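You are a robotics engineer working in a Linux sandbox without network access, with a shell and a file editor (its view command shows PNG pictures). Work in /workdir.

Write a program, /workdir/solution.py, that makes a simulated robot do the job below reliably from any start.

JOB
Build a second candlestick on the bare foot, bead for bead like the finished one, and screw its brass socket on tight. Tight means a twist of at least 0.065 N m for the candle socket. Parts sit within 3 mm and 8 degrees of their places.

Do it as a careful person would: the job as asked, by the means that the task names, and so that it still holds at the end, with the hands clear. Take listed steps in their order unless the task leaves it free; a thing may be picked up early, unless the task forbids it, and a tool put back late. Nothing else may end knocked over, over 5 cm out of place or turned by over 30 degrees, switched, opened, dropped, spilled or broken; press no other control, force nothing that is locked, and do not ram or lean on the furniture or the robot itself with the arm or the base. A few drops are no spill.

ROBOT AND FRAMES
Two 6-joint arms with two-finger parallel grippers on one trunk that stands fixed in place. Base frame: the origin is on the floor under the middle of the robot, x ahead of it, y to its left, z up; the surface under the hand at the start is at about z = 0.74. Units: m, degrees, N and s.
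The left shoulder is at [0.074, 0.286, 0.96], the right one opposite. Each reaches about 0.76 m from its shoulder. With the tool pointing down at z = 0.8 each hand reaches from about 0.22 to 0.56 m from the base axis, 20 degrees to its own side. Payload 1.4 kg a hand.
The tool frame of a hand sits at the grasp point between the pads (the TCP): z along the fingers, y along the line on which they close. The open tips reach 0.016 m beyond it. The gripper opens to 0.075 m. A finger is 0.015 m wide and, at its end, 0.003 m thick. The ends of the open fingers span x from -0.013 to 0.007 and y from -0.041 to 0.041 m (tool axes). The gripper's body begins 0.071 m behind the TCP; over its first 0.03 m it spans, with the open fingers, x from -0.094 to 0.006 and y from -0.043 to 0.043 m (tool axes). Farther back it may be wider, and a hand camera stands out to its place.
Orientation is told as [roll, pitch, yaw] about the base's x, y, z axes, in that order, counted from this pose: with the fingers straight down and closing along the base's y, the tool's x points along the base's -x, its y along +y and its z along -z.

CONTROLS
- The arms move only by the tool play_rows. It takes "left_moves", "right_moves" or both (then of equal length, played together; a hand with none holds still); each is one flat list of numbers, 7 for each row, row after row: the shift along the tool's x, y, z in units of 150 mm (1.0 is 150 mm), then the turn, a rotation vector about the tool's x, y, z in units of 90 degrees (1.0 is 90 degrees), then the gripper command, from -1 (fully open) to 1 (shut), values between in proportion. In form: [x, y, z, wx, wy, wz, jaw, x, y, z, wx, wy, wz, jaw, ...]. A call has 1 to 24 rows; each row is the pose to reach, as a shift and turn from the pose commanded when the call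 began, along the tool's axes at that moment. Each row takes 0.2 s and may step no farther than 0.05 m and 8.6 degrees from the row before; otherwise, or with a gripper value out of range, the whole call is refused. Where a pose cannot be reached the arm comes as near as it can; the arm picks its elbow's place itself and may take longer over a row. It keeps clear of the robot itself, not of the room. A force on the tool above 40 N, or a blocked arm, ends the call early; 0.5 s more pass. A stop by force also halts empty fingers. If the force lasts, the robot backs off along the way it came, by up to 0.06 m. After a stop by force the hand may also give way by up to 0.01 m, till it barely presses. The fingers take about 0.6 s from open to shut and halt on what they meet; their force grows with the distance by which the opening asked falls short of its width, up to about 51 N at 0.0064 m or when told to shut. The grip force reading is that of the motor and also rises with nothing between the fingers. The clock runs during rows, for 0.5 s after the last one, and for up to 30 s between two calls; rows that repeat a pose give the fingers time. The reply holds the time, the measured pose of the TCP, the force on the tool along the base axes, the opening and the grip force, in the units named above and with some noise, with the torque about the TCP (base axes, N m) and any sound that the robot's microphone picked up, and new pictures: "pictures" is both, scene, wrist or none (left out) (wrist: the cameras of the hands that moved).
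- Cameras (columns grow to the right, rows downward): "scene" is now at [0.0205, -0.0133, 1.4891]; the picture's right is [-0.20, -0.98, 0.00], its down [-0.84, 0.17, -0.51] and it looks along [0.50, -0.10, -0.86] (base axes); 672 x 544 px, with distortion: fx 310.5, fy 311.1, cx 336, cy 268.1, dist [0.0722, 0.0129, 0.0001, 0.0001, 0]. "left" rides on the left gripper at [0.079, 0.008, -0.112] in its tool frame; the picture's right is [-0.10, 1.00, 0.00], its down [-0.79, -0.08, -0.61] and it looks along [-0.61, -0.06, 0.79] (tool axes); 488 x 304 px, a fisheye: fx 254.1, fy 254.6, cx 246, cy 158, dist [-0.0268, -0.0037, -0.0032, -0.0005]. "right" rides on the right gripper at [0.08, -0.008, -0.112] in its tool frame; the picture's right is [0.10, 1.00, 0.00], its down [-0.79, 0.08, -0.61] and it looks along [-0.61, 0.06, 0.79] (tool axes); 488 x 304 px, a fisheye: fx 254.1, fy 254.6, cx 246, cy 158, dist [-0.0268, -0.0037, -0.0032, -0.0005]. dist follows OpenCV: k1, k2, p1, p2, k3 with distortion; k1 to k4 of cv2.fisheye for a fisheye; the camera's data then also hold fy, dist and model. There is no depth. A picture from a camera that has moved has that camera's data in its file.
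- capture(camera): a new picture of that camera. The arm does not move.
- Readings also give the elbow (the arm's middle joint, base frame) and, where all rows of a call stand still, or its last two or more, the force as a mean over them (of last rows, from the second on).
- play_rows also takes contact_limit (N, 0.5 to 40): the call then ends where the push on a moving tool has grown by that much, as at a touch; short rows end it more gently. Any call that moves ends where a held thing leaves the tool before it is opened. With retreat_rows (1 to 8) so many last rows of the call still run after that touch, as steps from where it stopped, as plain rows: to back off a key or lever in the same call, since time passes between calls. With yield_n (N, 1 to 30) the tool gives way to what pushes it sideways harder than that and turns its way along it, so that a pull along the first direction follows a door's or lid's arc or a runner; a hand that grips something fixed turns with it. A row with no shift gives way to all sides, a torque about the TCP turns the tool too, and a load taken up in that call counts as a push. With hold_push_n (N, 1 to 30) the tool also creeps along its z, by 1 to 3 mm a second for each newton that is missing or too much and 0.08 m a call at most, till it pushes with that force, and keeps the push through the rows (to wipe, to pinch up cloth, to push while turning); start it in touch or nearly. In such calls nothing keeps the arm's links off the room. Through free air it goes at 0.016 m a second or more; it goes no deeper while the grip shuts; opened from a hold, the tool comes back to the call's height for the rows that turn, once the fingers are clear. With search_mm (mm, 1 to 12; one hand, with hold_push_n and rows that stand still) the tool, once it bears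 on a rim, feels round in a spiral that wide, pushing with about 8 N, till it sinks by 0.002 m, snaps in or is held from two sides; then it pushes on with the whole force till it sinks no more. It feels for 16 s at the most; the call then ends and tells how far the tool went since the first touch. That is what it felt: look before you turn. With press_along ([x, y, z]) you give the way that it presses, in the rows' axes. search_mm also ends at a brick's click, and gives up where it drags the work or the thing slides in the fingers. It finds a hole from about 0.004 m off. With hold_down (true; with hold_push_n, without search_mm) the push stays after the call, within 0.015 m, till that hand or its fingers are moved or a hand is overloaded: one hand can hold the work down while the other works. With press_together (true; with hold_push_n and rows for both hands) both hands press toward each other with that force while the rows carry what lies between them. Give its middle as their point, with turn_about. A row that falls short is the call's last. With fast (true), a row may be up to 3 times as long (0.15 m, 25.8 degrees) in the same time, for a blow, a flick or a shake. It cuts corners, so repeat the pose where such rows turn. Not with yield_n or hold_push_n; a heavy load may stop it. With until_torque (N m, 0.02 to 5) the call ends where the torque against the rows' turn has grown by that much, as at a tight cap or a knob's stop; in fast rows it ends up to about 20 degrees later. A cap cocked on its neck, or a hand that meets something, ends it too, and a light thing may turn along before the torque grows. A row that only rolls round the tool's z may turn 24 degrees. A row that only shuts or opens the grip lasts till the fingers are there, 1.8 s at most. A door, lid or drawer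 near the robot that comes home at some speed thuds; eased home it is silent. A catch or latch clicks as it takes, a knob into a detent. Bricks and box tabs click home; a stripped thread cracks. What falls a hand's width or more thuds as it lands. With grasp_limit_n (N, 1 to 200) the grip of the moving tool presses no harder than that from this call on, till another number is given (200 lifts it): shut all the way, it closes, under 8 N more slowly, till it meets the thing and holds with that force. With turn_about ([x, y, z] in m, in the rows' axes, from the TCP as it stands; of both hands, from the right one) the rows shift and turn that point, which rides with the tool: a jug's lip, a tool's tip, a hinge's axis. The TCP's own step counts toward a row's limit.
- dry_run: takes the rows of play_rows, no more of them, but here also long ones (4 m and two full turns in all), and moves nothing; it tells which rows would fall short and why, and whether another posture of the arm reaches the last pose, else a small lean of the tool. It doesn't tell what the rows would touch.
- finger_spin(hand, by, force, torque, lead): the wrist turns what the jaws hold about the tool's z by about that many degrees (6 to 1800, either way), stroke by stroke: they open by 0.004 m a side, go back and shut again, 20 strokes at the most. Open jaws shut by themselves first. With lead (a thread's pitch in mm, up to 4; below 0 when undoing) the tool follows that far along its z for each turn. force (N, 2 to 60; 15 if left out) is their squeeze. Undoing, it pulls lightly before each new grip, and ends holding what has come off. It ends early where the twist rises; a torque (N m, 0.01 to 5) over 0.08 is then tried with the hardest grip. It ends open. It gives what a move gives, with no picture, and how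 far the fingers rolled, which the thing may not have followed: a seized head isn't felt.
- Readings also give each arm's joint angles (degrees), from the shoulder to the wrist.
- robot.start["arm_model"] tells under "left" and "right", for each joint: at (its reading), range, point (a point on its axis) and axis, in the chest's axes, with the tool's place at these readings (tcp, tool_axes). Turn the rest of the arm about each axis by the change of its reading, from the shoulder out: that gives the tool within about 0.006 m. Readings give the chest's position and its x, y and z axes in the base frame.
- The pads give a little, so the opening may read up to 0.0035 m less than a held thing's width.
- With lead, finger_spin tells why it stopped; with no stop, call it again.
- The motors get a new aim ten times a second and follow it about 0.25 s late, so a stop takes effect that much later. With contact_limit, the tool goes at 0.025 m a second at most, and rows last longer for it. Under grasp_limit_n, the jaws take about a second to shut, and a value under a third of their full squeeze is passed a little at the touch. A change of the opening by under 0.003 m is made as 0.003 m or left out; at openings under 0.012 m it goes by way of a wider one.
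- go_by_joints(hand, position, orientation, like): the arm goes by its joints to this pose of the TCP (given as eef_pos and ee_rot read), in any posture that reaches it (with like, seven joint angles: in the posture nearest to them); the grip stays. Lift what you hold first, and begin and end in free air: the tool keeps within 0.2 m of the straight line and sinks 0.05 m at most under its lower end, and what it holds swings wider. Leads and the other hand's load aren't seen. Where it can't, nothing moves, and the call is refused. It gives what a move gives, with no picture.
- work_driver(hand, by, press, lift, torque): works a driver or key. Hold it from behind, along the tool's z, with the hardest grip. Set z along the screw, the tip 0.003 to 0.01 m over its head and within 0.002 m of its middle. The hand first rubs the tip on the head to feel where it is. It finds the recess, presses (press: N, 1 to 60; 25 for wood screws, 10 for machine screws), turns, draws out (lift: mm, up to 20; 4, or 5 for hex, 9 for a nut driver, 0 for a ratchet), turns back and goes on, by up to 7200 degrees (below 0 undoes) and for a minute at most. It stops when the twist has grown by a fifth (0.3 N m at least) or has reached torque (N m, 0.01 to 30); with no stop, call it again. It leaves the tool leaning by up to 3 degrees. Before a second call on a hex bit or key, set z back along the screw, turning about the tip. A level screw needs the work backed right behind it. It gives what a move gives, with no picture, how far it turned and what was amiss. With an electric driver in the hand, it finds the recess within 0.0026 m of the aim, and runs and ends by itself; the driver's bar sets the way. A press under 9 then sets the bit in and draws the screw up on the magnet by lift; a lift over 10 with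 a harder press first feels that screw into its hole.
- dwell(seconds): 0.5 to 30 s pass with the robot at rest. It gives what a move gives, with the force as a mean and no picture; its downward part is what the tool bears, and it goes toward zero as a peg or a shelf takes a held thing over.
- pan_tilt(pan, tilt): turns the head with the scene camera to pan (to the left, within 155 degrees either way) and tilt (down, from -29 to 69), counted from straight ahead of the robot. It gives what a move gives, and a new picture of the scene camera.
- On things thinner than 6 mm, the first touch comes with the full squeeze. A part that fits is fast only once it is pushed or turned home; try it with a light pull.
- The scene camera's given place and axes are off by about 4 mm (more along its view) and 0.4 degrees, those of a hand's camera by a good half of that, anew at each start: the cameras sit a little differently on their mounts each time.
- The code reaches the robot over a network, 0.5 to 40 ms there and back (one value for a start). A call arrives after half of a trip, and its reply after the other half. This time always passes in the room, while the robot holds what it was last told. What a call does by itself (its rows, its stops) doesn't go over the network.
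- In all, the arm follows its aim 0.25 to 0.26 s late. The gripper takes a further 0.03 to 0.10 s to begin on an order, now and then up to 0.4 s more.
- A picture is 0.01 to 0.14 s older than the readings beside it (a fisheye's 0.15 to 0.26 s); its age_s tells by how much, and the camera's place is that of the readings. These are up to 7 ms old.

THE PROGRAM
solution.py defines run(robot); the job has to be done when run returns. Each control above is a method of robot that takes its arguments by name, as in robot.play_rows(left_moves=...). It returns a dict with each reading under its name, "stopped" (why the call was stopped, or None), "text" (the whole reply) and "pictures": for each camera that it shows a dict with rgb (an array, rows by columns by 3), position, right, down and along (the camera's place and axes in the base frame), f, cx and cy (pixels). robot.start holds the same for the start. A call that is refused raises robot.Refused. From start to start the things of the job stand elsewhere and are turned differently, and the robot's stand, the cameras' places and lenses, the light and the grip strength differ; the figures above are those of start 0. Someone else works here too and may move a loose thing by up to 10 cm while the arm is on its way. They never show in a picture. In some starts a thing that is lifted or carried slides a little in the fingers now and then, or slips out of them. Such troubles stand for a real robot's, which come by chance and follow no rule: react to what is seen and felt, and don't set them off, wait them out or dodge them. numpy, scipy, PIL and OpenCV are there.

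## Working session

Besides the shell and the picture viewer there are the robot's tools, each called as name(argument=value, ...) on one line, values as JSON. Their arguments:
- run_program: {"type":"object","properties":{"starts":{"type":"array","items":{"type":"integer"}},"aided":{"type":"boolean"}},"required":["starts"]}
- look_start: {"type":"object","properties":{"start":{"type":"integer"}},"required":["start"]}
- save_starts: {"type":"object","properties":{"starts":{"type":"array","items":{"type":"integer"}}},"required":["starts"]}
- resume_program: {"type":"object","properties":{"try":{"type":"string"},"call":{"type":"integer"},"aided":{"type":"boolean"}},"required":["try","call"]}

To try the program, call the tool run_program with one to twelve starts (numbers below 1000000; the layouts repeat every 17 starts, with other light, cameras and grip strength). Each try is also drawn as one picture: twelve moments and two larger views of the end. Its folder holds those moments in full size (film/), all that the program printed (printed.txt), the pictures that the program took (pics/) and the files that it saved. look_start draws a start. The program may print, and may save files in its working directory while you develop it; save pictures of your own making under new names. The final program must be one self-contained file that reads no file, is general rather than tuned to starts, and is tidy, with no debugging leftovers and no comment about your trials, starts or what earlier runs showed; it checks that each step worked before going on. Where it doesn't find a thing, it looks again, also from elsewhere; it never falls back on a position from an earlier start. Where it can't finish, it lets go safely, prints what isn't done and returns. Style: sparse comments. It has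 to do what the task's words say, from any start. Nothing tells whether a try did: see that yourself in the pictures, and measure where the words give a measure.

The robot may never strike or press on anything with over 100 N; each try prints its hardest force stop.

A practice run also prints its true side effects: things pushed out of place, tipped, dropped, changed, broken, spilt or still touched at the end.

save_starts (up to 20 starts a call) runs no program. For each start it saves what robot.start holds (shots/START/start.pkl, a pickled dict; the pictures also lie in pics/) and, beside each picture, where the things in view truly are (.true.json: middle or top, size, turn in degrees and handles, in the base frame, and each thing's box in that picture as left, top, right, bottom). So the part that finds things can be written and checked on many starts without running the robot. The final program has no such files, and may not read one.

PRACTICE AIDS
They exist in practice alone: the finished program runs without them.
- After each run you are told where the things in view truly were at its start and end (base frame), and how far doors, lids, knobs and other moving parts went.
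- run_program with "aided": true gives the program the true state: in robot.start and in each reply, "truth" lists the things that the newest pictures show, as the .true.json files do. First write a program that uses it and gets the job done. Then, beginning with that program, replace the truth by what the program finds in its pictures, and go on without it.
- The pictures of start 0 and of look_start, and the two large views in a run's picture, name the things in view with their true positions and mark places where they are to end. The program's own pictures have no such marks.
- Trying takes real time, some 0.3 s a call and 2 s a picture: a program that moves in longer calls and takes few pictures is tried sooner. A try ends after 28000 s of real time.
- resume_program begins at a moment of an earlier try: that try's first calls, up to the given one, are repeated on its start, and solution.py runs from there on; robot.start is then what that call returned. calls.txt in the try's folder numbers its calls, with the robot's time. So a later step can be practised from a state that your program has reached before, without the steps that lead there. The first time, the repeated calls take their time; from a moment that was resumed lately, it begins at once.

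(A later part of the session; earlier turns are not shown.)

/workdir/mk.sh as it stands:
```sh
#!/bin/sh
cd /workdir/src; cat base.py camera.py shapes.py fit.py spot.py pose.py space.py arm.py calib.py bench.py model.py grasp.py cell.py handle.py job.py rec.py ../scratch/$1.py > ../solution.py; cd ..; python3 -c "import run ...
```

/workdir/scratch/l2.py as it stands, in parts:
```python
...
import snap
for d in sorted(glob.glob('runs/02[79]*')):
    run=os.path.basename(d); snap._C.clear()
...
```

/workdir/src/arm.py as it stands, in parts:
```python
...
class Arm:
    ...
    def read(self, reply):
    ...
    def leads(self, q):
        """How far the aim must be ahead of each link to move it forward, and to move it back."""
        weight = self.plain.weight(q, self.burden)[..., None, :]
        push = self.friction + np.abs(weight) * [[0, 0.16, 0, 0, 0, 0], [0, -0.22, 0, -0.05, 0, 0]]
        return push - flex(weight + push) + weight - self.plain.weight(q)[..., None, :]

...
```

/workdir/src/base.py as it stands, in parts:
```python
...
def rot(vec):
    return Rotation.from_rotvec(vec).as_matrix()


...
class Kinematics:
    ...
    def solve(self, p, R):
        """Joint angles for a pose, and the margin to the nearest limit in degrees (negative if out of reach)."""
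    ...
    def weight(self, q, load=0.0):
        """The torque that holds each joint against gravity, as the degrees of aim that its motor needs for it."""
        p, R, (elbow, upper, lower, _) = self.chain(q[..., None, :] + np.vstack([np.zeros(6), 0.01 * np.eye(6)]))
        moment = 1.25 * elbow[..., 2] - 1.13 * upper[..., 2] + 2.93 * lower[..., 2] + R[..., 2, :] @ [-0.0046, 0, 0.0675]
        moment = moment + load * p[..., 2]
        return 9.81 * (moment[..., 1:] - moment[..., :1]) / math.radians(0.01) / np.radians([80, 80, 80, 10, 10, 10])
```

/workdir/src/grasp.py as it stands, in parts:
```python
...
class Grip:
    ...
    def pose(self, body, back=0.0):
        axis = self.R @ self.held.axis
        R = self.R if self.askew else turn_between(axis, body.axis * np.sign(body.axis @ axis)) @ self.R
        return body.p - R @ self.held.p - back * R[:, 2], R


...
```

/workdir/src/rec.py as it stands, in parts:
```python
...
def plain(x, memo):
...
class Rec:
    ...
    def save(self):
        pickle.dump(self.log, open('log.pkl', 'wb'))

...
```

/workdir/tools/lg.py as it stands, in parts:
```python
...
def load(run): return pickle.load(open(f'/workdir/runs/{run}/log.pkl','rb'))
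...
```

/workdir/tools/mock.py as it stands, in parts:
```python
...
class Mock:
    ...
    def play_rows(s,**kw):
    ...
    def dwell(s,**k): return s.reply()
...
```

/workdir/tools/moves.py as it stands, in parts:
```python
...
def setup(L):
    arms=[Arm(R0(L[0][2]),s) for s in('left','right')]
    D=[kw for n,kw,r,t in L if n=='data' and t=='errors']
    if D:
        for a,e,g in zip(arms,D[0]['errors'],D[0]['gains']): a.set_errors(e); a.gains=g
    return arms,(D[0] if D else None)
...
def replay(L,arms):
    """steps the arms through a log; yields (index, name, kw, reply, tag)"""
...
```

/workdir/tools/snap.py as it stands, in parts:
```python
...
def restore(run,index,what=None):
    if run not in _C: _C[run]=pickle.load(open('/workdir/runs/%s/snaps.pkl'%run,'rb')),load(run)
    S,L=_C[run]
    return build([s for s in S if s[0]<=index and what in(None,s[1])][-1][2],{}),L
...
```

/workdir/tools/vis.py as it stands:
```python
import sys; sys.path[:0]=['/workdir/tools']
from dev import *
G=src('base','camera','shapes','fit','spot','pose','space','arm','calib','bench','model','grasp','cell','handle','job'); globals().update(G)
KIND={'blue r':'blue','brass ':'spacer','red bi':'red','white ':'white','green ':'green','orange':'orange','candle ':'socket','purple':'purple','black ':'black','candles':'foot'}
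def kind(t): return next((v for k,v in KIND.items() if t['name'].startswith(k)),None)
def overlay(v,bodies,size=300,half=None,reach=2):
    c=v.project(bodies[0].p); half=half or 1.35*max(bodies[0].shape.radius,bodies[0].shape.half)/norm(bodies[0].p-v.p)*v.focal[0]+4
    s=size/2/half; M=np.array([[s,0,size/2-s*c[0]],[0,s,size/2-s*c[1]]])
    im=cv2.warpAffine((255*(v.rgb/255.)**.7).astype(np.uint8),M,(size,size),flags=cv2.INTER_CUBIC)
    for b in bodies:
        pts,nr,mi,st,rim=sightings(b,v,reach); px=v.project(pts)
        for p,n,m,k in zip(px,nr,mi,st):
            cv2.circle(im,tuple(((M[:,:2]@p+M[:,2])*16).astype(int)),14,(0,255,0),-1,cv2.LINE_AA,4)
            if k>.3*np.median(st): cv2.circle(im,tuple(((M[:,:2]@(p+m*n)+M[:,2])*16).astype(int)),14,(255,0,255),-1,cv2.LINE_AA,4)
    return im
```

```bash
cd /workdir && cat src/base.py src/camera.py src/calib.py; cat tools/names.py; cat tools/moves.py
```

```text
import contextlib
import copy
import itertools
import math

import cv2
import numpy as np
from scipy.optimize import least_squares
from scipy.sparse.csgraph import dijkstra
from scipy.spatial.transform import Rotation

UP = np.array([0.0, 0.0, 1.0])
FINGERS_DOWN = np.diag([-1.0, 1.0, -1.0])
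JAW_SPAN = 0.075
FINGER_END = 0.016
TABLE, BOARD = 0.74, 0.75


class Trouble(Exception):
    """A step did not work out."""


def norm(v):
    return np.linalg.norm(v, axis=-1)


def unit(v):
    v = np.asarray(v, float)
    return v / np.maximum(norm(v), 1e-12)[..., None]


def rot(vec):
    return Rotation.from_rotvec(vec).as_matrix()


def rotvec(R):
    return Rotation.from_matrix(R).as_rotvec()


def angle(a, b):
    return math.degrees(math.acos(np.clip(unit(a) @ unit(b), -1, 1)))


def across(v, axis):
    return v - (v @ axis) * axis


def frame_of(axis):
    """Two unit vectors square to the axis and to each other."""
    u = unit(np.cross(axis, np.eye(3)[np.argmin(np.abs(axis))]))
    return u, np.cross(axis, u)


def turn_between(a, b):
    axis = np.cross(unit(a), unit(b))
    return rot(unit(axis) * math.atan2(norm(axis), unit(a) @ unit(b)))


def turns(axis, angles):
    c, s = np.cos(angles), np.sin(angles)
    i, j = (axis + 1) % 3, (axis + 2) % 3
    R = np.zeros(np.shape(angles) + (3, 3))
    R[..., axis, axis], R[..., i, i], R[..., j, j], R[..., j, i], R[..., i, j] = 1, c, c, s, -s
    return R


def tool_axes(yaw, lean=0.0, roll=0.0):
    """Axes of a tool that points down, leans its fingers forward by lean and is then turned by yaw."""
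    return turns(2, np.radians(yaw)) @ turns(1, -np.radians(lean)) @ turns(0, np.radians(roll)) @ FINGERS_DOWN


class Kinematics:
    """Closed-form kinematics of one arm's six moving joints, sized from the robot's own model.

    errors holds the offsets of the joint readings (degrees) and the shift (mm) and tilt (degrees) of the arm's root.
    """

    def __init__(self, start, side):
        model = start['arm_model'][side]
        at, points, axes, self.limits = (np.delete(np.array(model[key], float), 2, 0)
                                         for key in ('at', 'point', 'axis', 'range'))
        R, t, pts, dirs = np.eye(3), np.zeros(3), [], []
        for point, axis, change in zip(points, axes, np.radians([0, 0, 90, 90, 90, 0] - at)):
            pts.append(R @ point + t)
            dirs.append(R @ axis)
            step = rot(unit(axis) * change)
            t = R @ (point - step @ point) + t
            R = R @ step
        tcp, fore = R @ model['tcp'] + t, pts[3] - pts[2]
        self.sign = np.sign([dirs[0][2], dirs[4][0], dirs[5][2]])
        self.root = np.array(start['chest position']) + [pts[0][0], pts[0][1], pts[1][2]]
        self.offset, self.upper = pts[1][0] - pts[0][0], pts[2][2] - pts[1][2]
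        self.fore, self.bend = math.hypot(fore[0], fore[2]), math.atan2(fore[2], fore[0])
        self.wrist = pts[3][2] - pts[4][2]
        self.hand = np.array([pts[5][0] - tcp[0], 0.0, pts[4][2] - tcp[2]])
        self.set_errors(np.zeros(12))

    def set_errors(self, errors):
        self.offsets, self.base, self.tilt = errors[:6], self.root + errors[6:9] / 1000, rot(np.radians(errors[9:12]))

    def chain(self, q):
        """TCP, tool axes, and the elbow, the two wrist joints and the last link's forward axis."""
        q = np.moveaxis(np.radians(q + self.offsets), -1, 0)
        turret, pitch = self.tilt @ turns(2, q[0] * self.sign[0]), q[1] + q[2] + q[3] - math.pi
        out, up, slope = turret[..., 0], turret[..., 2], self.bend + math.pi / 2 - q[1] - q[2]
        link = turret @ turns(1, pitch)
        elbow = self.base + out * (self.offset + self.upper * np.sin(q[1]))[..., None] \
            + up * (self.upper * np.cos(q[1]))[..., None]
        upper = elbow + self.fore * (out * np.cos(slope)[..., None] + up * np.sin(slope)[..., None])
        lower = upper - self.wrist * link[..., 2]
        R = link @ turns(0, (q[4] - math.pi / 2) * self.sign[1]) @ turns(2, q[5] * self.sign[2]) @ FINGERS_DOWN
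        return lower + R @ self.hand, R, (elbow, upper, lower, link[..., 0])

    def pose(self, q):
        return self.chain(q)[:2]

    def solve(self, p, R):
        """Joint angles for a pose, and the margin to the nearest limit in degrees (negative if out of reach)."""
        lower, R = (p - R @ self.hand - self.base) @ self.tilt, self.tilt.T @ R
        az = math.atan2(lower[1], lower[0])
        out, side = np.array([math.cos(az), math.sin(az), 0]), np.array([-math.sin(az), math.cos(az), 0])
        z = R[:, 2]
        swing, pitch = math.asin(np.clip(z @ side, -1, 1)), math.atan2(-(z @ out), -z[2])
        x0 = math.sin(pitch) * UP - math.cos(pitch) * out
        roll = math.atan2(-np.linalg.det([x0, R[:, 0], z]), x0 @ R[:, 0])
        upper = lower + self.wrist * (math.sin(pitch) * out + math.cos(pitch) * UP)
        r, h = upper @ out - self.offset, upper[2]
        span = math.hypot(r, h)
        inner = math.acos(np.clip((self.upper ** 2 + self.fore ** 2 - span ** 2) / (2 * self.upper * self.fore), -1, 1))
        lift = math.atan2(r, h) - math.asin(min(1, self.fore * math.sin(inner) / span))
        fold = math.pi + self.bend - inner
        q = np.degrees([az * self.sign[0], lift, fold, pitch + math.pi - lift - fold,
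                        math.pi / 2 + swing * self.sign[1], roll * self.sign[2]]) - self.offsets
        gaps = np.minimum(q - self.limits[:, 0], self.limits[:, 1] - q)
        return q, min(gaps.min(), (180 - math.degrees(inner)) / 2 - 6)

    def bearing(self, p):
        return math.degrees(math.atan2(p[1] - self.base[1], p[0] - self.base[0]))

    def distance(self, p):
        return norm((p - self.base)[..., :2])

    def jacobian(self, q):
        """Change of TCP (m) and of tool orientation (rad, base axes) per degree of each joint."""
        p, R = self.pose(q + np.vstack([np.zeros(6), 0.01 * np.eye(6)]))
        return np.hstack([p[1:] - p[0], rotvec(R[1:] @ R[0].T)]).T / 0.01

    def weight(self, q, load=0.0):
        """The torque that holds each joint against gravity, as the degrees of aim that its motor needs for it."""
        p, R, (elbow, upper, lower, _) = self.chain(q[..., None, :] + np.vstack([np.zeros(6), 0.01 * np.eye(6)]))
        moment = 1.25 * elbow[..., 2] - 1.13 * upper[..., 2] + 2.93 * lower[..., 2] + R[..., 2, :] @ [-0.0046, 0, 0.0675]
        moment = moment + load * p[..., 2]
        return 9.81 * (moment[..., 1:] - moment[..., :1]) / math.radians(0.01) / np.radians([80, 80, 80, 10, 10, 10])


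class View:
    """One picture with its lens and its place (axes: right, down, along) in some frame."""

    def __init__(self, picture, gains=1.0):
        self.rgb = np.asarray(picture['rgb'])
        self.focal = np.array([picture['f'], picture.get('fy', picture['f'])], float)
        self.centre = np.array([picture['cx'], picture['cy']], float)
        self.dist = np.array(picture['dist'], float)
        self.fisheye = picture['model'] == 'fisheye'
        self.p = np.array(picture['position'], float)
        axes = np.array([picture['right'], picture['down'], picture['along']], float).T
        self.R = Rotation.from_matrix(axes).as_matrix()
        self.covered, self.dull = [], False
        self.balance(gains)

    def balance(self, gains):
        self.light = (self.rgb * gains / 255).astype(np.float32)

    def shows(self, pixels, margin):
        height, width = self.rgb.shape[:2]
        inside = ((pixels > margin) & (pixels < np.array([width, height]) - 1 - margin)).all(-1)
        return inside & (norm(pixels - self.centre) < (262 if self.fisheye else 500) - margin)

    def _bent(self, t):
        k, t2 = self.dist, t * t
        if self.fisheye:
            return t * (1 + t2 * (k[0] + t2 * (k[1] + t2 * (k[2] + t2 * k[3]))))
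        return t * (1 + t2 * (k[0] + t2 * (k[1] + t2 * k[4])))

    def lens(self, c):
        """Pixels of points given in the camera's own axes."""
        r = np.maximum(np.hypot(c[..., 0], c[..., 1]), 1e-12)
        t = np.minimum(np.arctan2(r, c[..., 2]), 1.4) if self.fisheye else r / np.maximum(c[..., 2], 1e-3)
        return c[..., :2] * (self._bent(t) / r)[..., None] * self.focal + self.centre

    def project(self, points):
        return self.lens((np.asarray(points, float) - self.p) @ self.R)

    def rays(self, pixels):
        d = (np.asarray(pixels, float) - self.centre) / self.focal
        r = np.maximum(np.hypot(d[..., 0], d[..., 1]), 1e-12)
        table = np.linspace(0, 1.4 if self.fisheye else 1.8, 600)
        t = np.interp(r, self._bent(table), table)
        t = t if self.fisheye else np.arctan(t)
        return np.concatenate([d * (np.sin(t) / r)[..., None], np.cos(t)[..., None]], -1) @ self.R.T

    def on_level(self, pixels, z):
        d = self.rays(pixels)
        return self.p + d * ((z - self.p[2]) / np.minimum(d[..., 2], -1e-3))[..., None]


# usual size and spread of the errors of the joint readings (degrees), the arm's root and the camera's mount (mm, degrees)
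ARM_USUAL = np.array([0, 0.3, -0.1, 0, 0, 0, 0, 0, -1.8, 0, -1.05, 0, 0, 0, 0, 0, 0, 0])
ARM_DOUBT = np.array([0.6, 0.5, 0.6, 2.6, 2.2, 2.2, 12, 5, 3, 0.4, 0.4, 0.2, 1.6, 1.3, 2.4, 0.25, 0.2, 0.2])


def in_sight(arm, pixels, gap, margin):
    flat = pixels.reshape(-1, 2)
    free = arm.lens.shows(flat, margin)
    for hull in arm.hulls(gap):
        free &= depth_inside(hull, flat) < -margin
    return free.reshape(pixels.shape[:-1])


def telling_poses(arm, marks, room, count):
    """Poses from which the marks tell the most about the arm's errors, in a short order."""
    rng = np.random.default_rng(1)
    poses = []
    while len(poses) < 800:
        mark = marks[rng.integers(len(marks))]
        R = tool_axes(arm.kin.bearing(mark) + rng.uniform(-85, 85), rng.uniform(-25, 40), rng.uniform(-25, 25))
        ray = R @ arm.eye_axes @ unit([rng.uniform(-0.5, 0.5), rng.uniform(-0.5, 0), 1])
        q, margin = arm.kin.solve(mark - ray * rng.uniform(0.19, 0.36) - R @ arm.eye, R)
        poses += [q] if margin > 8 else []
    poses = np.array(poses)
    poses = poses[room(poses) > 0.025]
    errors, pixels = arm.errors, arm.pixels(poses, marks[None])
    worth = in_sight(arm, pixels, JAW_SPAN, 25) & (norm(marks - arm.camera(poses)[0][:, None]) < 0.45)
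    slopes = []
    for step in np.diag(ARM_DOUBT) / 100:
        arm.set_errors(errors + step)
        slopes.append(100 * (arm.pixels(poses, marks[None]) - pixels) * worth[..., None])
    arm.set_errors(errors)
    slopes = np.stack(slopes, -1).reshape(len(poses), -1, 18)
    gains, known, chosen = slopes.transpose(0, 2, 1) @ slopes, np.eye(18), []
    for _ in range(min(count, len(poses))):
        chosen.append(int(np.argmax(np.linalg.slogdet(known + gains)[1])))
        known = known + gains[chosen[-1]]
        gains[chosen[-1]] = 0
    order = [arm.q]
    while chosen:
        nearest = min(chosen, key=lambda i: norm((poses[i] - order[-1]) * JOINT_LEVER))
        chosen.remove(nearest)
        order.append(poses[nearest])
    return order[1:]


FINGERTIPS = np.array([(0.0052, -0.0397, 0.0155), (0.0052, 0.0397, 0.0155)])


def find_fingertips(arm, views):
    """Pixels of the two open fingertips, from pictures with changing backgrounds."""
    shades = np.array([view.light.max(2) / np.median(view.light.max(2)[:120]) for view in views])
    grey = np.sort(np.minimum(shades, 1), 0)[-2].astype(np.float32)
    steps, found = np.arange(-24, 24, 0.2, dtype=np.float32), []
    for guess in np.float32(arm.lens.lens((FINGERTIPS - arm.mount[0]) @ arm.mount[1])):
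        patch = cv2.remap(grey, *np.meshgrid(guess[0] + steps, guess[1] + steps), cv2.INTER_CUBIC)
        dark = patch < (np.percentile(patch[-30:], 10) + np.median(patch[:70])) / 2
        labels = cv2.connectedComponents(dark.astype(np.uint8))[1]
        rows, columns = np.nonzero(labels == np.bincount(labels[-10:][dark[-10:]]).argmax())
        end = rows[12]
        found.append(guess + [steps[columns[rows < end + 14]].mean(), steps[end]])
    return np.array(found)


class Calibration:
    """Fits the arms' errors, the scene camera's place and the places of marks to the directions in which these were seen."""

    def __init__(self, arms, scene):
        self.arms, self.scene, self.given = arms, scene, (scene.p, scene.R)
        self.doubt = np.concatenate([ARM_DOUBT, ARM_DOUBT, [5, 5, 6, 0.4, 0.4, 0.4]])
        self.x = np.zeros(len(self.doubt))
        self.middles = [arm.plain.solve(np.array([0.4, 0.5 * arm.plain.root[1], 0.87]), tool_axes(0))[0] for arm in arms]

    def apply(self, x):
        x = x * self.doubt
        for arm, errors in zip(self.arms, x[:36].reshape(2, 18)):
            arm.set_errors(ARM_USUAL + errors)
        self.scene.p, self.scene.R = self.given[0] + x[36:39] / 1000, self.given[1] @ rot(np.radians(x[39:]))

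    def solve(self, marks, sights, sharpness, scales):
        """marks are (place, height, how far that may be off); sights are (view, mark's index, direction in the camera's axes)."""
        places, heights, gives = (np.array(column) for column in zip(*marks))
        groups = []
        for arm in self.arms + [None]:
            own = [sight for sight in sights if getattr(sight[0], 'arm', None) is arm]
            if own:
                groups.append((arm, np.array([view.q for view, _, _ in own]) if arm else None,
                               np.array([i for _, i, _ in own]), unit([way for _, _, way in own])))

        def misses(x):
            self.apply(x[:42])
            points, parts = places + 0.03 * x[42:].reshape(-1, 3), []
            for arm, q, index, ways in groups:
                p, R = arm.camera(q) if arm else (self.scene.p, self.scene.R)
                parts.append((unit(((points[index] - p)[:, None] @ R)[:, 0]) - ways)[:, :2].ravel() / (sharpness if arm else 0.003))
            for arm, q in zip(self.arms, self.middles):
                parts.append((arm.lens.lens((FINGERTIPS - arm.eye) @ arm.eye_axes) - arm.tips).ravel() / 0.35)
                parts.append((arm.kin.pose(q)[0] - arm.plain.pose(q)[0]) / [0.0025, 0.005, 0.002])
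            return np.concatenate(parts + [(points[:, 2] - heights) / gives])

        x = np.concatenate([self.x, np.zeros(places.size)])
        for scale in scales:
            miss, step = misses(x), np.zeros(len(x))
            slopes = np.stack([(misses(x + change) - miss) / 1e-3 for change in np.eye(len(x)) * 1e-3], 1)
            for _ in range(3):
                weight = 1 / (1 + ((miss + slopes @ step) / scale) ** 2)
                step = -np.linalg.solve(slopes.T * weight @ slopes + np.eye(len(x)), slopes.T @ (weight * miss) + x)
            x = x + step
        self.x, self.miss = x[:42], float(np.percentile(np.abs(misses(x)), 70))
        return places + 0.03 * x[42:].reshape(-1, 3)

    def learn(self, views):
        """First by patches of colour, then by the outlines of the beads."""
        bench = Bench(self.scene)
        found = [thing for thing in loose_things(self.scene, bench.stands(), 0.004, bench.desk) if thing[0] != 'socket']
        if len(found) < 4:
            raise Trouble('too few beads are in sight')
        beads = [Body(kind, p) for kind, p, _, _ in found]
        first = [(self.scene, i, way) for i, (_, _, way, _) in enumerate(found)]
        for grow, near, scales in ((0.015, 0.045, (100, 20, 8, 4)), (0.004, 0.012, (8, 4, 2.5, 2))):
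            sights = []
            for view in views:
                for kind, p, way, whole in loose_things(view.arm.place(view), bench.stands(), grow, bench.desk):
                    misses = [norm(bead.p - p) if bead.kind == kind else 1 for bead in beads]
                    sights += [(view, int(np.argmin(misses)), way)] if whole and min(misses) < near else []
            marks = [(bead.p, bench.desk.level(bead.p) + bead.shape.half, 0.001 if bench.is_level(bead) else 0.004) for bead in beads]
            for bead, p in zip(beads, self.solve(marks, first + sights, 0.002, scales)):
                bead.p = p
            bench = Bench(self.scene)
        marks, outlined = [], []
        for i, bead in enumerate(beads):
            own = sorted((view.arm.place(view) for view, k, _ in sights if k == i), key=lambda view: -norm(view.p - bead.p))
            others = bench.stands() + [other for other in beads if other is not bead]
            bead = own and find_pose(bead, own[-3:], others) or bead
            upright = bead.score > 0.5 and bead.tilt() < 12 and bench.is_level(bead)
            marks.append((bead.p, bench.desk.level(bead.p) + bead.shape.half, 0.0003 if upright else 0.005))
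            for view in own:
                seen = fit(Body(bead.kind, bead.p, UP if upright else bead.axis, 0.003, 0.02), [view], (3, 2, 1.5), others=others)
                outlined += [(view, i, (seen.p - view.p) @ view.R)] if seen.score > 0.55 else []
        self.solve(marks, first + outlined, 0.0013, (4, 2.5, 2))
        self.count = [sum(view.arm is arm for view, _, _ in outlined) for arm in self.arms]
# reports global names and self.attributes that are used but never defined
import ast,builtins,sys
t=ast.parse(open(sys.argv[1] if len(sys.argv)>1 else '/workdir/solution.py').read())
import symtable
src=open(sys.argv[1] if len(sys.argv)>1 else '/workdir/solution.py').read()
top=symtable.symtable(src,'s','exec'); G={s.get_name() for s in top.get_symbols() if s.is_assigned() or s.is_imported() or s.is_namespace()}|set(dir(builtins))
def walk(tb):
    for s in tb.get_symbols():
        if s.is_global() and not s.is_parameter() and s.get_name() not in G: print('undefined',s.get_name(),'in',tb.get_name())
    for c in tb.get_children(): walk(c)
walk(top)
defined={n.name for n in ast.walk(t) if isinstance(n,ast.FunctionDef)}|{n.attr for n in ast.walk(t) if isinstance(n,ast.Attribute) and isinstance(n.ctx,ast.Store)}
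for n in ast.walk(t):
    if isinstance(n,ast.Attribute) and isinstance(n.value,ast.Name) and n.value.id in('self','arm','bench','job','body','view','thing','held','foot') and n.attr not in defined: print('no attr',n.attr,n.lineno)
# when things moved in an aided run, and how near the arms' modelled surface came meanwhile
import sys,glob; sys.path.insert(0,'/workdir/tools')
from vis import *
class R0:
    def __init__(s,st): s.start=st
def setup(L):
    arms=[Arm(R0(L[0][2]),s) for s in('left','right')]
    D=[kw for n,kw,r,t in L if n=='data' and t=='errors']
    if D:
        for a,e,g in zip(arms,D[0]['errors'],D[0]['gains']): a.set_errors(e); a.gains=g
    return arms,(D[0] if D else None)
def moves(run):
    L=load(run); arms,_=setup(L); last={}; path=[]
    for i,(n,kw,r,tg) in enumerate(L):
        if 'left_eef_pos' in r:
            for a in arms:
                q0=a.q; a.read(r); qs=[a.q]
                if a.side+'_moves' in kw:
                    rows=np.array(kw[a.side+'_moves']).reshape(-1,7); p0,R=a.plain.pose(q0)
                    qs+=[a.plain.solve(p0+R@w[:3]*.15,R@rot(w[3:6]*math.pi/2))[0] for w in rows]
                    path.append((i,a.side,*arm_balls(a.kin,np.array(qs),a.width)))
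        T=r.get('truth') or []
        sp=[t for t in T if 'spacer' in t['name']]
        for t in T:
            k=t['name']; c=np.array(t['centre'])
            if 'spacer' in k:
                old=[x for x in last if 'spacer' in x]
                if len(old)<2 and all(norm(last[x][1]-c)>.003 for x in old): k+=str(len(old))
                else:
                    k=min(old,key=lambda x:norm(last[x][1]-c))
                    if norm(last[k][1]-c)>.003 and len(sp)==2:
                        o=np.array([s for s in sp if s is not t][0]['centre']); k=max(old,key=lambda x:norm(last[x][1]-o))
            if k in last and norm(last[k][1]-c)>.0025:
                j,c0,t0=last[k]; near=min([((norm(ce-c0)-ra).min(),ii,s) for ii,s,ce,ra in path if ii>j] or [(9,0,'')])
                print(run,k[:14],'calls %d-%d'%(j,i),c0,'t%d'%t0,'->',c,'t%d'%t['tilt'],'nearest %.0f mm at %d %s'%(near[0]*1000,near[1],near[2]))
            last[k]=(i,c,t['tilt'])
def replay(L,arms):
    """steps the arms through a log; yields (index, name, kw, reply, tag)"""
    for a in arms: a.aim=None; a.read(L[0][2]); a.aim=a.motor.copy()
    for i,(n,kw,r,t) in enumerate(L):
        if 'left_eef_pos' in r:
            for a in arms:
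                if n=='go_by_joints' and kw['hand']==a.side: a.aim=np.delete(kw['like'],2)
                if a.side+'_moves' in kw:
                    p0,R=a.plain.pose(a.aim); w=np.array(kw[a.side+'_moves'][-7:]); a.aim=a.plain.solve(p0+R@w[:3]*.15,R@rot(w[3:6]*math.pi/2))[0]
                a.read(r)
        yield i,n,kw,r,t
def views_of(L,arms):
    out=[]
    for i,n,kw,r,t in replay(L,arms):
        for a in arms:
            if n=='play_rows' and a.side in (r.get('pictures') or {}):
                w=View(r['pictures'][a.side],a.gains); w.arm,w.q,w.gap=a,a.q,a.width; w.truth=r.get('truth'); w.call,w.tag=i,t; out.append(a.place(w))
    return out
if __name__=='__main__':
    for pat in sys.argv[1:]:
        for d in sorted(glob.glob('/workdir/runs/'+pat)): moves(d.split('/')[-1])
```

```bash
cd /workdir && n() { cut -c1-190 runs/$1/notes.txt | awk -F'[][ ]' -v a=$2 -v b=$3 '$2>=a && $2<=b'; }; n 031_start304 262 292; echo; n 031_start313 170 262 | grep -v "homing\| rod \["; echo; n 031_start316 180 240 | grep -v "homing\| rod \["
```

```text
[265 610s] examined green 2 [ 0.608 -0.128  0.764] 1.6227 0.4239 vs [-0.1  5.7  0.3] t0
[265 610s] grip green right 20 False 0.046 0.3515 1.4406
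[268 617s] hover [ 2.4 -0.1  0.1] 0.5776
[269 620s] homing [ 7.3  1.5 -1.2] [ 0.1  0.3 -0.7  2.3 -0.1 -0. ]
[270 621s] homing [3.1 0.4 0.2] [0.2 0.  0.1 0.5 0.5 0. ]
[273 624s] homing [ 1.9 -1.   4.8] [ 0.   0.6 -0.1 -0.2  0.4  0. ]
[274 625s] homing [1.5 0.7 3.5] [ 0.2  0.1  0.6 -0.7  0.5  0. ]
[277 628s] homing [18.5 -1.  17.1] [ 0.1  1.3  1.9 -0.1  0.7  0. ]
[280 633s] TROUBLE the fingers do not get round the green part 
[287 651s] examined green 2 [ 0.609 -0.129  0.765] 7.7954 0.3509 vs [1.2 4.9 0.7] t0
[287 651s] grip green right -20 False 0.046 1.4593 3.4211
[291 662s] hover [ 4.4  0.3 -0. ] 0.5118
[292 665s] homing [ 0.711 -0.631  0.6  ] [ 0.1  0.5 -1.   0.8  0.  -0.3]

[170 361s] held [-1.  -0.2 13.9] -29.8821 -0.0008 [0.29, 0.28] 0.0248 vs [-1.8 -1.4 -1.5] t17
[170 361s] miss [-0.9  0.7 -7.9] true [ 0.   3.  -9.5] t17/0
[174 365s] held [-1.  -0.2 13.9] -29.8821 -0.0008 [0.28, 0.14] 0.0248 vs [-2.4 -1.4 -1.1] t17
[174 365s] miss [-0.4 -0.6 -7.4] true [ 0.   2.  -8.5] t17/0
[176 368s] held [-0.1  0.2 14.3] -30.0242 0.0035 [0.18, 0.12] 0.0248 vs [-3.1 -1.3 -1.3] t19
[176 368s] dipped [3.1 3.7 3.9] true [2.  4.  2.5] t19/0
[179 374s] held [-0.1  0.2 14.3] -30.0242 0.0035 [0.19, 0.33] 0.0248 vs [-2.4 -2.3 -1.9] t23
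[179 374s] miss [ 0.6  0.3 -3.5] true [ 0.  -1.  -5.5] t23/0
[181 377s] held [ 2.2  0.3 16.7] -33.3418 0.0329 [0.08, 0.35] 0.0248 vs [-4.  -5.6 -1.9] t21
[181 377s] dipped [2.6 3.4 7.5] true [1.  1.  5.5] t21/0
[184 383s] held [ 2.2  0.3 16.7] -33.3418 0.0329 [0.36, 0.37] 0.0248 vs [-4.2 -5.5 -2. ] t20
[184 383s] miss [-3.1 -0.7 -4.4] true [-3.  -4.  -6.5] t20/0
[188 387s] held [ 2.2  0.3 16.7] -33.3418 0.0329 [0.46, 0.35] 0.0248 vs [-3.4 -5.  -2.4] t20
[188 387s] miss [ 0.3 -0.4 -5.9] true [ 1.  -4.  -8.5] t20/0
[190 390s] held [ 2.2  0.3 16.7] -33.3418 0.0329 [0.41, 0.21] 0.0248 vs [-3.7 -6.  -2.2] t17
[190 390s] dipped [7.8 5.1 1.8] true [ 6.   2.  -0.5] t17/0
[193 396s] held [ 2.2  0.3 16.7] -33.3418 0.0329 [0.39, 0.43] 0.0248 vs [-3.8 -5.5 -2.6] t20
[193 396s] miss [ 0.2 -0.3 -3.8] true [-3.  -3.  -6.5] t20/0
[195 399s] held [ 2.2  0.3 16.7] -33.3418 0.0329 [0.35, 0.35] 0.0248 vs [-4.3 -5.7 -1.7] t17
[195 399s] dipped [1.4 4.6 6.4] true [-1.   1.   4.5] t17/0
[198 405s] held [ 2.2  0.3 16.7] -33.3418 0.0329 [0.41, 0.44] 0.0248 vs [-4.4 -5.5 -2.9] t20
[198 405s] miss [-2.2 -4.4 -4.5] true [-3.  -4.  -7.5] t20/0
[201 408s] held [ 2.2  0.3 16.7] -33.3418 0.0329 [0.43, 0.41] 0.0248 vs [-4.2 -5.6 -2. ] t18
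[201 408s] miss [-0.2 -0.3 -9.3] true [ -1.    0.  -11.5] t18/0
[203 411s] held [ 2.2  0.3 16.7] -33.3418 0.0329 [0.42, 0.22] 0.0248 vs [-4.4 -6.7 -2.1] t16
[203 411s] dipped [3.2 5.5 5.7] true [1.  2.  3.5] t16/0
[206 416s] held [ 2.2  0.3 16.7] -33.3418 0.0329 [0.4, 0.43] 0.0248 vs [-3.9 -4.9 -2.6] t20
[206 416s] miss [ 0.2  3.  -4.7] true [-2.  -2.  -7.5] t20/0
[210 420s] held [ 2.2  0.3 16.7] -33.3418 0.0329 [0.32, 0.32] 0.0248 vs [-4.4 -4.6 -2.4] t21
[210 420s] miss [-0.4 -0.1 -1.9] true [-3.  -5.  -4.5] t21/0
[212 424s] held [ 2.2  0.3 16.7] -33.3418 0.0329 [0.42, 0.17] 0.0248 vs [-4.1 -5.1 -1.8] t18
[212 424s] dipped [4.1 2.5 2.5] true [2.  0.  0.5] t18/0
[214 428s] TROUBLE the spacer part does not go on the rod 
[217 434s] held [ 1.1 -0.1 11.6] -34.713 0.0364 [0.42, 0.75] 0.0248 vs [-3.5 -2.7  1.6] t67
[218 440s] set down 0.978 [ 0.395 -0.302  0.758] 11.8948
[219 440s] held [ 1.1 -0.1 11.6] -34.713 0.0364 [0.54, 0.16] 0.0248 vs [-1.3 -3.4  1.4] t30
[220 443s] down [-0.2 -0.4  4.1] vs [-1.2 -3.4  1.9] t30
[227 458s] shown [0.75 0.  ]
[229 464s] shown [0.786 0.   ]
[231 469s] shown [0.786 0.   ]
[231 469s] TROUBLE the spacer part is not on the rod 
[238 488s] examined spacer 2 [0.298 0.08  0.756] 0.9491 0.6428 vs [-0.7 -1.2  0.6] t0
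[238 488s] grip spacer right 0 False 0.05 0.3696 0.405
[243 506s] hover [-0.093  0.408 -0.004] 0.58
[250 515s] at grip [-1.  -0.3  1.5] 0.6573 vs [ 0.1 -1.4 -0.9] t0
[251 519s] closed 0.0248 0.026 15.2
[253 522s] held [ 2.2  0.1 12.8] 3.1211 0.0149 [0.44, 0.77] 0.0248 vs [-0.3 -1.1 -0.7] t0
[256 530s] held [ 2.2  0.1 12.8] 3.1211 0.0149 [0.82, 0.83] 0.0248 vs [-2.3 -1.8 -0.3] t3
[258 534s] held [ 2.2  0.1 12.8] 3.1211 0.0149 [0.73, 0.77] 0.0248 vs [-2.2 -2.2 -0.4] t3
[258 534s] miss [ 1.3  0.6 -2.9] true [ 0.   1.  -2.5] t3/0
[260 536s] held [ 2.2  0.1 12.8] 3.1211 0.0149 [0.72, 0.75] 0.0248 vs [-2.3 -3.3 -0.6] t3
[260 536s] miss [ 0.2 -0.2 -2.7] true [-1.   0.  -2.5] t3/0
[262 539s] held [ 2.2  0.1 12.8] 3.1211 0.0149 [0.7, 0.75] 0.0248 vs [-2.  -2.7 -0.2] t1
[262 539s] dipped [ 1.7 -0.8 10.9] true [ 0.  -1.  11.5] t1/0

[180 419s] examined red 1 [ 0.371 -0.339  0.752] 0.0004 0.6226 vs [-1.5 -2.   0. ] t0
[180 419s] grip red right 20 False 0.054 0.5863 1.7159
[183 425s] hover [-0.413 -0.788 -0.004] 0.7267
[185 429s] at grip [ 0.102  0.482 -0.024] 0.5445 vs [-1.7 -2.3 -0. ] t0
[186 433s] closed 0.0288 0.03 11.2
[188 436s] held [2.7 0.1 7.4] 20.6369 0.0044 [0.58, 0.62] 0.0288 vs [-2.2 -3.2  0.2] t0
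[191 446s] held [2.4 0.2 7.5] 12.6584 -0.0003 [0.46, 0.65] 0.0288 vs [-1.6 -4.2  0.3] t0
[192 448s] TROUBLE the right arm cannot go straight there 
[195 453s] held [2.4 0.2 7.5] 12.6584 -0.0003 [0.68, 0.63] 0.0288 vs [-2.1 -4.8  0.6] t7
[196 457s] set down 0.1039 [ 0.351 -0.38   0.76 ] 0.0
[197 458s] held [ 2.9  0.2 10.2] 12.019 -0.0101 [0.46, 0.64] 0.0288 vs [-2.3 -3.  -0. ] t8
[198 461s] down [-0.7 -1.2  3.6] vs [-1.8 -3.2 -0.1] t8
[205 474s] examined red 1 [ 0.347 -0.381  0.752] 0.0005 0.6888 vs [-2.3 -2.7  0. ] t0
[205 474s] grip red right 20 False 0.054 0.444 1.5282
[208 480s] hover [ 0.537 -0.041  0.016] 0.736
[210 484s] at grip [ 0.609  0.429 -0.158] 0.5592 vs [-2.1 -2.1 -0. ] t0
[211 487s] closed 0.0292 0.03 11.7
[213 491s] held [4.5 0.1 5.9] 19.935 0.0089 [0.5, 0.64] 0.0292 vs [-2.5 -2.5 -0.1] t0
[216 500s] held [4.5 0.1 5.9] 19.935 0.0089 [0.55, 0.68] 0.0292 vs [-2.1 -5.2 -0. ] t1
[218 504s] held [4.5 0.1 5.9] 19.935 0.0089 [0.55, 0.62] 0.0292 vs [-1.9 -4.9  0.7] t1
[218 504s] miss [-0.7  2.2 -3.8] true [-1.  0. -3.] t1/0
[220 506s] held [4.2 0.2 6.1] 12.5916 0.0112 [0.5, 0.7] 0.0292 vs [-0.4 -4.5  0.9] t1
[220 506s] miss [-0.3 -1.7 -4.2] true [ 0. -1. -3.] t1/0
[222 508s] held [4.2 0.2 6.1] 12.5916 0.0112 [0.68, 0.69] 0.0292 vs [-1.2 -4.   0.5] t1
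[222 508s] miss [ 0.2 -0.5 -3.8] true [ 1.  0. -3.] t1/0
[224 511s] held [4.2 0.2 6.1] 12.5916 0.0112 [0.64, 0.67] 0.0292 vs [-2.1 -4.2  0.2] t2
[224 511s] dipped [0.4 0.  8.6] true [1. 0. 9.] t2/0
[225 515s] lowered true [ 0.  0. 79.] t5/0
[227 518s] TROUBLE the right arm cannot go straight there 
[233 534s] shown [0.714 0.455 0.75 ]
[239 548s] examined white 1 [ 0.456 -0.019  0.756] 0.0024 0.6381 vs [-2.1 -1.3 -0. ] t0
[239 548s] grip white left 0 False 0.056 0.4344 0.4688
```

```bash
cd /workdir && python3 - <<'E'
import sys; sys.path.insert(0,'/workdir/tools')
from snap import *
def trace(run,i0,i1,side):
    job,L=restore(run,i0,'hover'); a=[x for x in job.arms if x.side==side][0]
    print('leads',a.leads(a.q).round(1).tolist(),'w',a.plain.weight(a.q).round(1))
    for k in range(i0,i1):
        name,kw,r,_=L[k]
        if side+'_moves' not in kw: break
        x=np.array(kw[side+'_moves'][-7:]); p0,R0=a.plain.pose(a.aim)
        a.aim=a.plain.solve(p0+R0@x[:3]*.15,R0@rot(x[3:6]*math.pi/2))[0]; m=a.motor; a.read(r)
        print(k+1,'aim',a.aim[:5].round(1),'motor',a.motor[:5].round(1),'lag',(a.aim-a.motor)[:5].round(1),r[side+'_ft_force'],r['time'],[t['centre'] for t in r['truth'] if 'green' in t['name']])
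trace('031_start304',268,278,'right')
trace('029_start304',382,388,'right')
E
```

```text
leads [[0.6, 1.1, 0.6, 1.0, 1.4, 0.8], [-0.6, -3.4, -1.4, -1.6, -1.4, -0.6]] w [ 0.  -9.1 -4.  -6.7 -0.2 -0. ]
269 aim [17.4 72.4 38.9 43.5 88.9] motor [16.9 70.4 40.7 42.6 87.7] lag [ 0.5  2.  -1.8  1.   1.2] [-10.2, -3.8, 1.1] 619.6 [[0.608, -0.134, 0.764]]
270 aim [16.6 69.8 40.5 45.6 85.7] motor [16.6 70.6 39.9 44.3 86.8] lag [-0.  -0.8  0.6  1.3 -1.1] [3.1, 1.3, -0.8] 620.7 [[0.608, -0.134, 0.764]]
271 aim [16.6 70.1 39.7 46.3 87. ] motor [16.7 70.1 39.1 46.1 87. ] lag [-0.1  0.   0.6  0.2  0.1] [-2.5, -0.4, 0.9] 621.8 [[0.608, -0.134, 0.764]]
272 aim [16.8 69.6 38.9 43.7 87.1] motor [16.7 70.4 39.3 44.4 87. ] lag [ 0.1 -0.8 -0.4 -0.6  0.1] [6.3, 1.7, 0.3] 622.9 [[0.608, -0.134, 0.764]]
273 aim [16.5 69.9 39.1 46.3 87.1] motor [16.6 70.  40.2 45.1 87. ] lag [-0.1 -0.1 -1.1  1.3  0.1] [-7.7, -2.7, -1.5] 624.0 [[0.608, -0.134, 0.764]]
274 aim [16.7 72.5 40.  45.  87.1] motor [16.7 70.6 39.4 45.5 86.9] lag [ 0.1  1.9  0.5 -0.5  0.2] [-1.2, -0.9, 1.2] 625.2 [[0.608, -0.134, 0.764]]
275 aim [16.5 70.  39.2 47.2 85.3] motor [16.7 69.8 38.9 46.5 86.7] lag [-0.1  0.2  0.3  0.6 -1.4] [-9.4, -1.1, -0.9] 626.3 [[0.608, -0.134, 0.764]]
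276 aim [16.8 69.3 38.6 44.6 85.2] motor [16.7 70.  37.5 46.3 86.1] lag [ 0.1 -0.7  1.2 -1.7 -0.9] [4.1, 1.6, 0.3] 627.4 [[0.608, -0.134, 0.764]]
277 aim [16.6 69.5 37.2 44.6 88.1] motor [16.6 69.4 38.1 44.9 87. ] lag [-0.   0.2 -0.9 -0.3  1.2] [-6.9, -0.9, -0.3] 628.5 [[0.608, -0.134, 0.764]]
278 aim [16.6 68.8 37.9 44.9 86.8] motor [16.6 69.7 37.2 45.4 86.8] lag [ 0.  -0.9  0.7 -0.5  0. ] [4.3, 2.1, -0.5] 629.6 [[0.608, -0.134, 0.764]]
leads [[0.5, 1.3, 0.6, 0.8, 1.2, 0.6], [-0.5, -3.3, -1.3, -1.6, -1.3, -0.6]] w [ 0.  -9.1 -4.  -6.9 -0.1 -0. ]
383 aim [39.4 77.9 28.5 49.2 86.5] motor [39.9 74.7 30.6 47.3 87.7] lag [-0.5  3.2 -2.   1.9 -1.2] [-9.8, -6.7, 3.6] 877.4 [[0.353, -0.229, 0.85]]
384 aim [40.1 78.1 28.5 47.3 87.9] motor [40.1 76.2 29.1 48.5 87.9] lag [ 0.   1.9 -0.5 -1.2 -0. ] [-3.4, -3.2, 6.4] 878.5 [[0.353, -0.229, 0.85]]
385 aim [40.1 75.8 29.  48.5 89.8] motor [40.  74.3 32.7 46.9 88.1] lag [ 0.1  1.5 -3.7  1.6  1.7] [-27.0, -22.8, 0.4] 879.6 [[0.353, -0.229, 0.85]]
386 aim [39.9 74.  32.7 49.8 89.9] motor [40.  76.3 31.8 50.8 88.7] lag [-0.1 -2.3  0.9 -1.   1.2] [8.1, 7.3, -1.5] 880.7 [[0.353, -0.229, 0.85]]
387 aim [40.1 76.1 31.7 47.2 88.5] motor [40.1 75.1 31.2 48.3 88.6] lag [-0.   1.1  0.5 -1.1 -0.1] [-7.7, -6.3, 1.5] 881.8 [[0.353, -0.229, 0.85]]
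388 aim [40.1 78.1 28.5 48.4 88.6] motor [40.1 75.4 31.4 47.8 88.6] lag [ 0.   2.7 -2.8  0.6  0. ] [8.7, 6.6, 0.8] 883.3 [[0.353, -0.229, 0.85]]
```

```bash
cd /workdir && cat > scratch/o1.py <<'E'
import sys,glob,os,re; sys.path.insert(0,'/workdir/tools')
from moves import *
D=[]
for d in sorted(glob.glob('runs/02[79]*')+glob.glob('runs/031*')):
    run=os.path.basename(d); L=load(run); arms,_=setup(L); prev={}
    for i,n,kw,r,t in replay(L,arms):
        for a in arms:
            if n=='play_rows' and a.side+'_moves' in kw and len(kw[a.side+'_moves'])==21 and a.side in prev and not r['stopped']:
                m0,a0=prev[a.side]
                lo,hi=np.minimum(m0,a.aim),np.maximum(m0,a.aim)
                out=np.maximum(lo-a.motor,a.motor-hi)
                D.append((int(run.split('start')[1])%17,a.side=='left',*a.motor[1:4],*out[1:4]))
            prev[a.side]=a.motor.copy(),a.aim.copy()
D=np.array(D); np.save('/tmp/o1.npy',D)
for lo,hi in((-40,20),(20,40),(40,50),(50,60),(60,65),(65,70),(70,90)):
    s=(D[:,2]>=lo)&(D[:,2]<hi); print('q1',lo,hi,s.sum(),np.percentile(D[s,5:],[90,99],axis=0).round(2).tolist())
for k in range(17):
    for l in (0,1):
        s=(D[:,0]==k)&(D[:,1]==l)&(D[:,2]>55)
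        if s.sum()>3: print(k,l,s.sum(),D[s,2].max().round(),D[s,5:].max(0).round(2),end='; ')
E
python3 scratch/o1.py
```

```text
q1 -40 20 681 [[0.03, 0.03, 0.03], [0.07, 0.08, 0.1]]
q1 20 40 296 [[0.02, 0.02, 0.02], [0.1, 0.09, 0.12]]
q1 40 50 126 [[0.02, 0.04, 0.01], [0.11, 0.14, 0.16]]
q1 50 60 167 [[0.03, 0.09, 0.03], [0.13, 0.34, 0.17]]
q1 60 65 59 [[0.03, 0.11, 0.02], [0.07, 0.31, 0.16]]
q1 65 70 91 [[0.15, 0.6, 0.14], [0.44, 1.13, 0.46]]
q1 70 90 46 [[0.55, 0.82, 0.78], [1.77, 2.8, 1.41]]
0 1 7 69.0 [0.09 0.04 0.03]; 1 0 21 73.0 [0.12 0.36 0.07]; 2 0 7 68.0 [0.02 0.01 0.02]; 3 1 14 68.0 [0.1  0.29 0.12]; 4 0 13 67.0 [0.06 0.67 0.28]; 4 1 9 62.0 [0.04 0.27 0.09]; 5 0 18 67.0 [0.14 0.12 0.17]; 5 1 11 72.0 [0.26 0.72 0.3 ]; 6 0 4 70.0 [-0.    0.03 -0.1 ]; 6 1 10 58.0 [0.08 0.35 0.05]; 7 0 10 67.0 [ 0.14  0.11 -0.  ]; 8 0 7 61.0 [ 0.01  0.27 -0.01]; 9 0 6 70.0 [0.02 0.09 0.01]; 9 1 11 68.0 [0.14 0.63 0.19]; 13 0 5 64.0 [ 0.03  0.11 -0.09]; 15 0 80 76.0 [1.99 3.62 1.59]; 15 1 9 75.0 [0.06 1.03 0.5 ]; 16 0 6 67.0 [0.06 0.08 0.1 ]; 
```

```bash
cd /workdir && grep -n "62[5-9]\.[0-9] s" runs/031_start304/calls.txt; cat > scratch/e17.py <<'E'


def experiment(robot):
    for k in range(14):
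        r = robot.dwell(seconds=0.5 + 0.07 * (k % 3))
        print(r['time'], r['right_joint angles'][1:5], r['right_eef_pos'])
E
./mk.sh e17
```

```text
272:272 625.2 s play_rows
273:273 626.3 s play_rows
274:274 627.4 s play_rows
275:275 628.5 s play_rows
276:276 629.6 s play_rows
```

resume_program(try="031_start304", call=274, aided=true)

```text
start 304: the program ran to its end; ended at 642 s after 14 calls; force stops 0; side effects: none; picture: runs/032_start304/film.png
truly, at the start (base frame, m): candlestick foot middle [0.597, 0.08, 0.834], turned 90.0 degrees; blue round bead middle [0.36, 0.262, 0.754], turned -57.0 degrees; brass spacer bead middle [0.401, 0.137, 0.751], turned 135.0 degrees; red bicone bead middle [0.395, 0.027, 0.752], turned -148.0 degrees; white disc bead middle [0.427, 0.204, 0.756], turned -113.0 degrees; green barrel bead middle [0.608, -0.134, 0.764], turned -14.0 degrees; brass spacer bead middle [0.582, 0.159, 0.755], turned 60.0 degrees; orange round bead middle [0.461, 0.05, 0.761], turned 21.0 degrees; candle socket middle [0.517, -0.134, 0.769], turned -128.0 degrees; finished candlestick middle [0.567, 0.237, 0.848], turned -90.0 degrees; black barrel bead middle [0.515, 0.147, 0.764], turned -90.0 degrees; purple round bead middle [0.455, -0.165, 0.764], turned -90.0 degrees; blue project board middle [0.515, 0.047, 0.745], turned -90.0 degrees
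truly, at the end (base frame, m): candlestick foot middle [0.354, -0.227, 0.824], turned 51.0 degrees; blue round bead middle [0.355, -0.226, 0.776], turned -131.0 degrees; brass spacer bead middle [0.355, -0.227, 0.795], turned 140.0 degrees; red bicone bead middle [0.354, -0.226, 0.813], turned -139.0 degrees; white disc bead middle [0.354, -0.227, 0.831], turned 169.0 degrees; green barrel bead middle [0.608, -0.134, 0.764], turned -14.0 degrees; brass spacer bead middle [0.582, 0.159, 0.755], turned 60.0 degrees; orange round bead middle [0.461, 0.05, 0.761], turned 21.0 degrees; candle socket middle [0.517, -0.134, 0.769], turned -128.0 degrees; purple round bead middle [0.455, -0.165, 0.764], turned -90.0 degrees; blue project board middle [0.515, 0.047, 0.745], turned -90.0 degrees; black barrel bead middle [0.515, 0.147, 0.764], turned -90.0 degrees; finished candlestick middle [0.567, 0.237, 0.848], turned -90.0 degrees
628.4 [70.0, 0.0, 37.5, 46.0] [0.6192, -0.1202, 0.7999]
629.5 [69.9, 0.0, 37.6, 46.0] [0.6192, -0.1202, 0.7998]
630.6 [69.9, 0.0, 37.6, 46.0] [0.6191, -0.1202, 0.7998]
631.6 [69.9, 0.0, 37.6, 46.0] [0.6191, -0.1202, 0.7997]
632.7 [69.9, 0.0, 37.6, 46.0] [0.619, -0.1202, 0.7997]
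633.8 [69.9, 0.0, 37.6, 46.0] [0.619, -0.1202, 0.7996]
634.9 [69.9, 0.0, 37.6, 46.0] [0.619, -0.1202, 0.7996]
636.0 [69.9, 0.0, 37.6, 46.0] [0.6189, -0.1202, 0.7996]
637.1 [69.9, 0.0, 37.7, 46.0] [0.6189, -0.1202, 0.7995]
638.1 [69.9, 0.0, 37.7, 46.0] [0.6189, -0.1202, 0.7995]
639.2 [69.9, 0.0, 37.7, 46.0] [0.6188, -0.1201, 0.7994]
640.3 [69.9, 0.0, 37.7, 46.0] [0.6188, -0.1201, 0.7994]
641.3 [69.9, 0.0, 37.7, 45.9] [0.6188, -0.1201, 0.7994]
642.4 [69.9, 0.0, 37.7, 45.9] [0.6187, -0.1202, 0.7992]
```

```bash
cd /workdir && python3 - <<'E'
import sys; sys.path.insert(0,'/workdir/tools')
from snap import *
L=load('031_start304')
rows=[np.round(L[k][1]['right_moves'][-7:],6).tolist() for k in range(269,278)]
open('scratch/e17.py','w').write('''

def experiment(robot):
    for row in np.array(%r):
        rows = np.minimum(np.arange(1, 10) / 8, 1)[:, None] * row
        rows[:, 6] = row[6]
        r = robot.play_rows(right_moves=rows.ravel().tolist())
        print(r['time'], r['right_joint angles'][1:6], r['right_eef_pos'])
''' % rows)
E
./mk.sh e17; grep -n "619\.[0-9] s" runs/031_start304/calls.txt
```

```text
267:267 619.6 s play_rows
```

resume_program(try="031_start304", call=267, aided=true)

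```text
start 304: the program ran to its end; ended at 641 s after 9 calls; force stops 0; side effects: none; picture: runs/033_start304/film.png
truly, at the start (base frame, m): candlestick foot middle [0.597, 0.08, 0.834], turned 90.0 degrees; blue round bead middle [0.36, 0.262, 0.754], turned -57.0 degrees; brass spacer bead middle [0.401, 0.137, 0.751], turned 135.0 degrees; red bicone bead middle [0.395, 0.027, 0.752], turned -148.0 degrees; white disc bead middle [0.427, 0.204, 0.756], turned -113.0 degrees; green barrel bead middle [0.608, -0.134, 0.764], turned -14.0 degrees; brass spacer bead middle [0.582, 0.159, 0.755], turned 60.0 degrees; orange round bead middle [0.461, 0.05, 0.761], turned 21.0 degrees; candle socket middle [0.517, -0.134, 0.769], turned -128.0 degrees; finished candlestick middle [0.567, 0.237, 0.848], turned -90.0 degrees; black barrel bead middle [0.515, 0.147, 0.764], turned -90.0 degrees; purple round bead middle [0.455, -0.165, 0.764], turned -90.0 degrees; blue project board middle [0.515, 0.047, 0.745], turned -90.0 degrees
truly, at the end (base frame, m): candlestick foot middle [0.354, -0.227, 0.824], turned 51.0 degrees; blue round bead middle [0.355, -0.226, 0.776], turned -131.0 degrees; brass spacer bead middle [0.355, -0.227, 0.795], turned 140.0 degrees; red bicone bead middle [0.354, -0.226, 0.813], turned -139.0 degrees; white disc bead middle [0.354, -0.227, 0.831], turned 169.0 degrees; green barrel bead middle [0.608, -0.134, 0.764], turned -14.0 degrees; brass spacer bead middle [0.582, 0.159, 0.755], turned 60.0 degrees; orange round bead middle [0.461, 0.05, 0.761], turned 21.0 degrees; candle socket middle [0.517, -0.134, 0.769], turned -128.0 degrees; purple round bead middle [0.455, -0.165, 0.764], turned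 -90.0 degrees; blue project board middle [0.515, 0.047, 0.745], turned -90.0 degrees; black barrel bead middle [0.515, 0.147, 0.764], turned -90.0 degrees; finished candlestick middle [0.567, 0.237, 0.848], turned -90.0 degrees
621.9 [70.3, 0.0, 40.9, 44.1, 87.1] [0.6121, -0.126, 0.7795]
624.2 [70.1, 0.0, 39.9, 45.6, 87.1] [0.6122, -0.1271, 0.7863]
626.5 [69.7, 0.0, 39.4, 44.7, 87.2] [0.6182, -0.1234, 0.7936]
628.8 [69.8, 0.0, 39.4, 45.5, 87.2] [0.6148, -0.1259, 0.7919]
631.2 [70.8, 0.0, 40.1, 45.8, 87.2] [0.6077, -0.1274, 0.7775]
633.5 [71.0, 0.0, 39.1, 46.6, 86.3] [0.6079, -0.1262, 0.7806]
635.8 [70.9, 0.0, 38.0, 46.0, 86.0] [0.6152, -0.122, 0.7882]
638.2 [70.0, 0.0, 37.1, 44.6, 87.0] [0.628, -0.1214, 0.8034]
640.5 [70.3, 0.0, 37.4, 45.3, 86.9] [0.6228, -0.1227, 0.7974]
```

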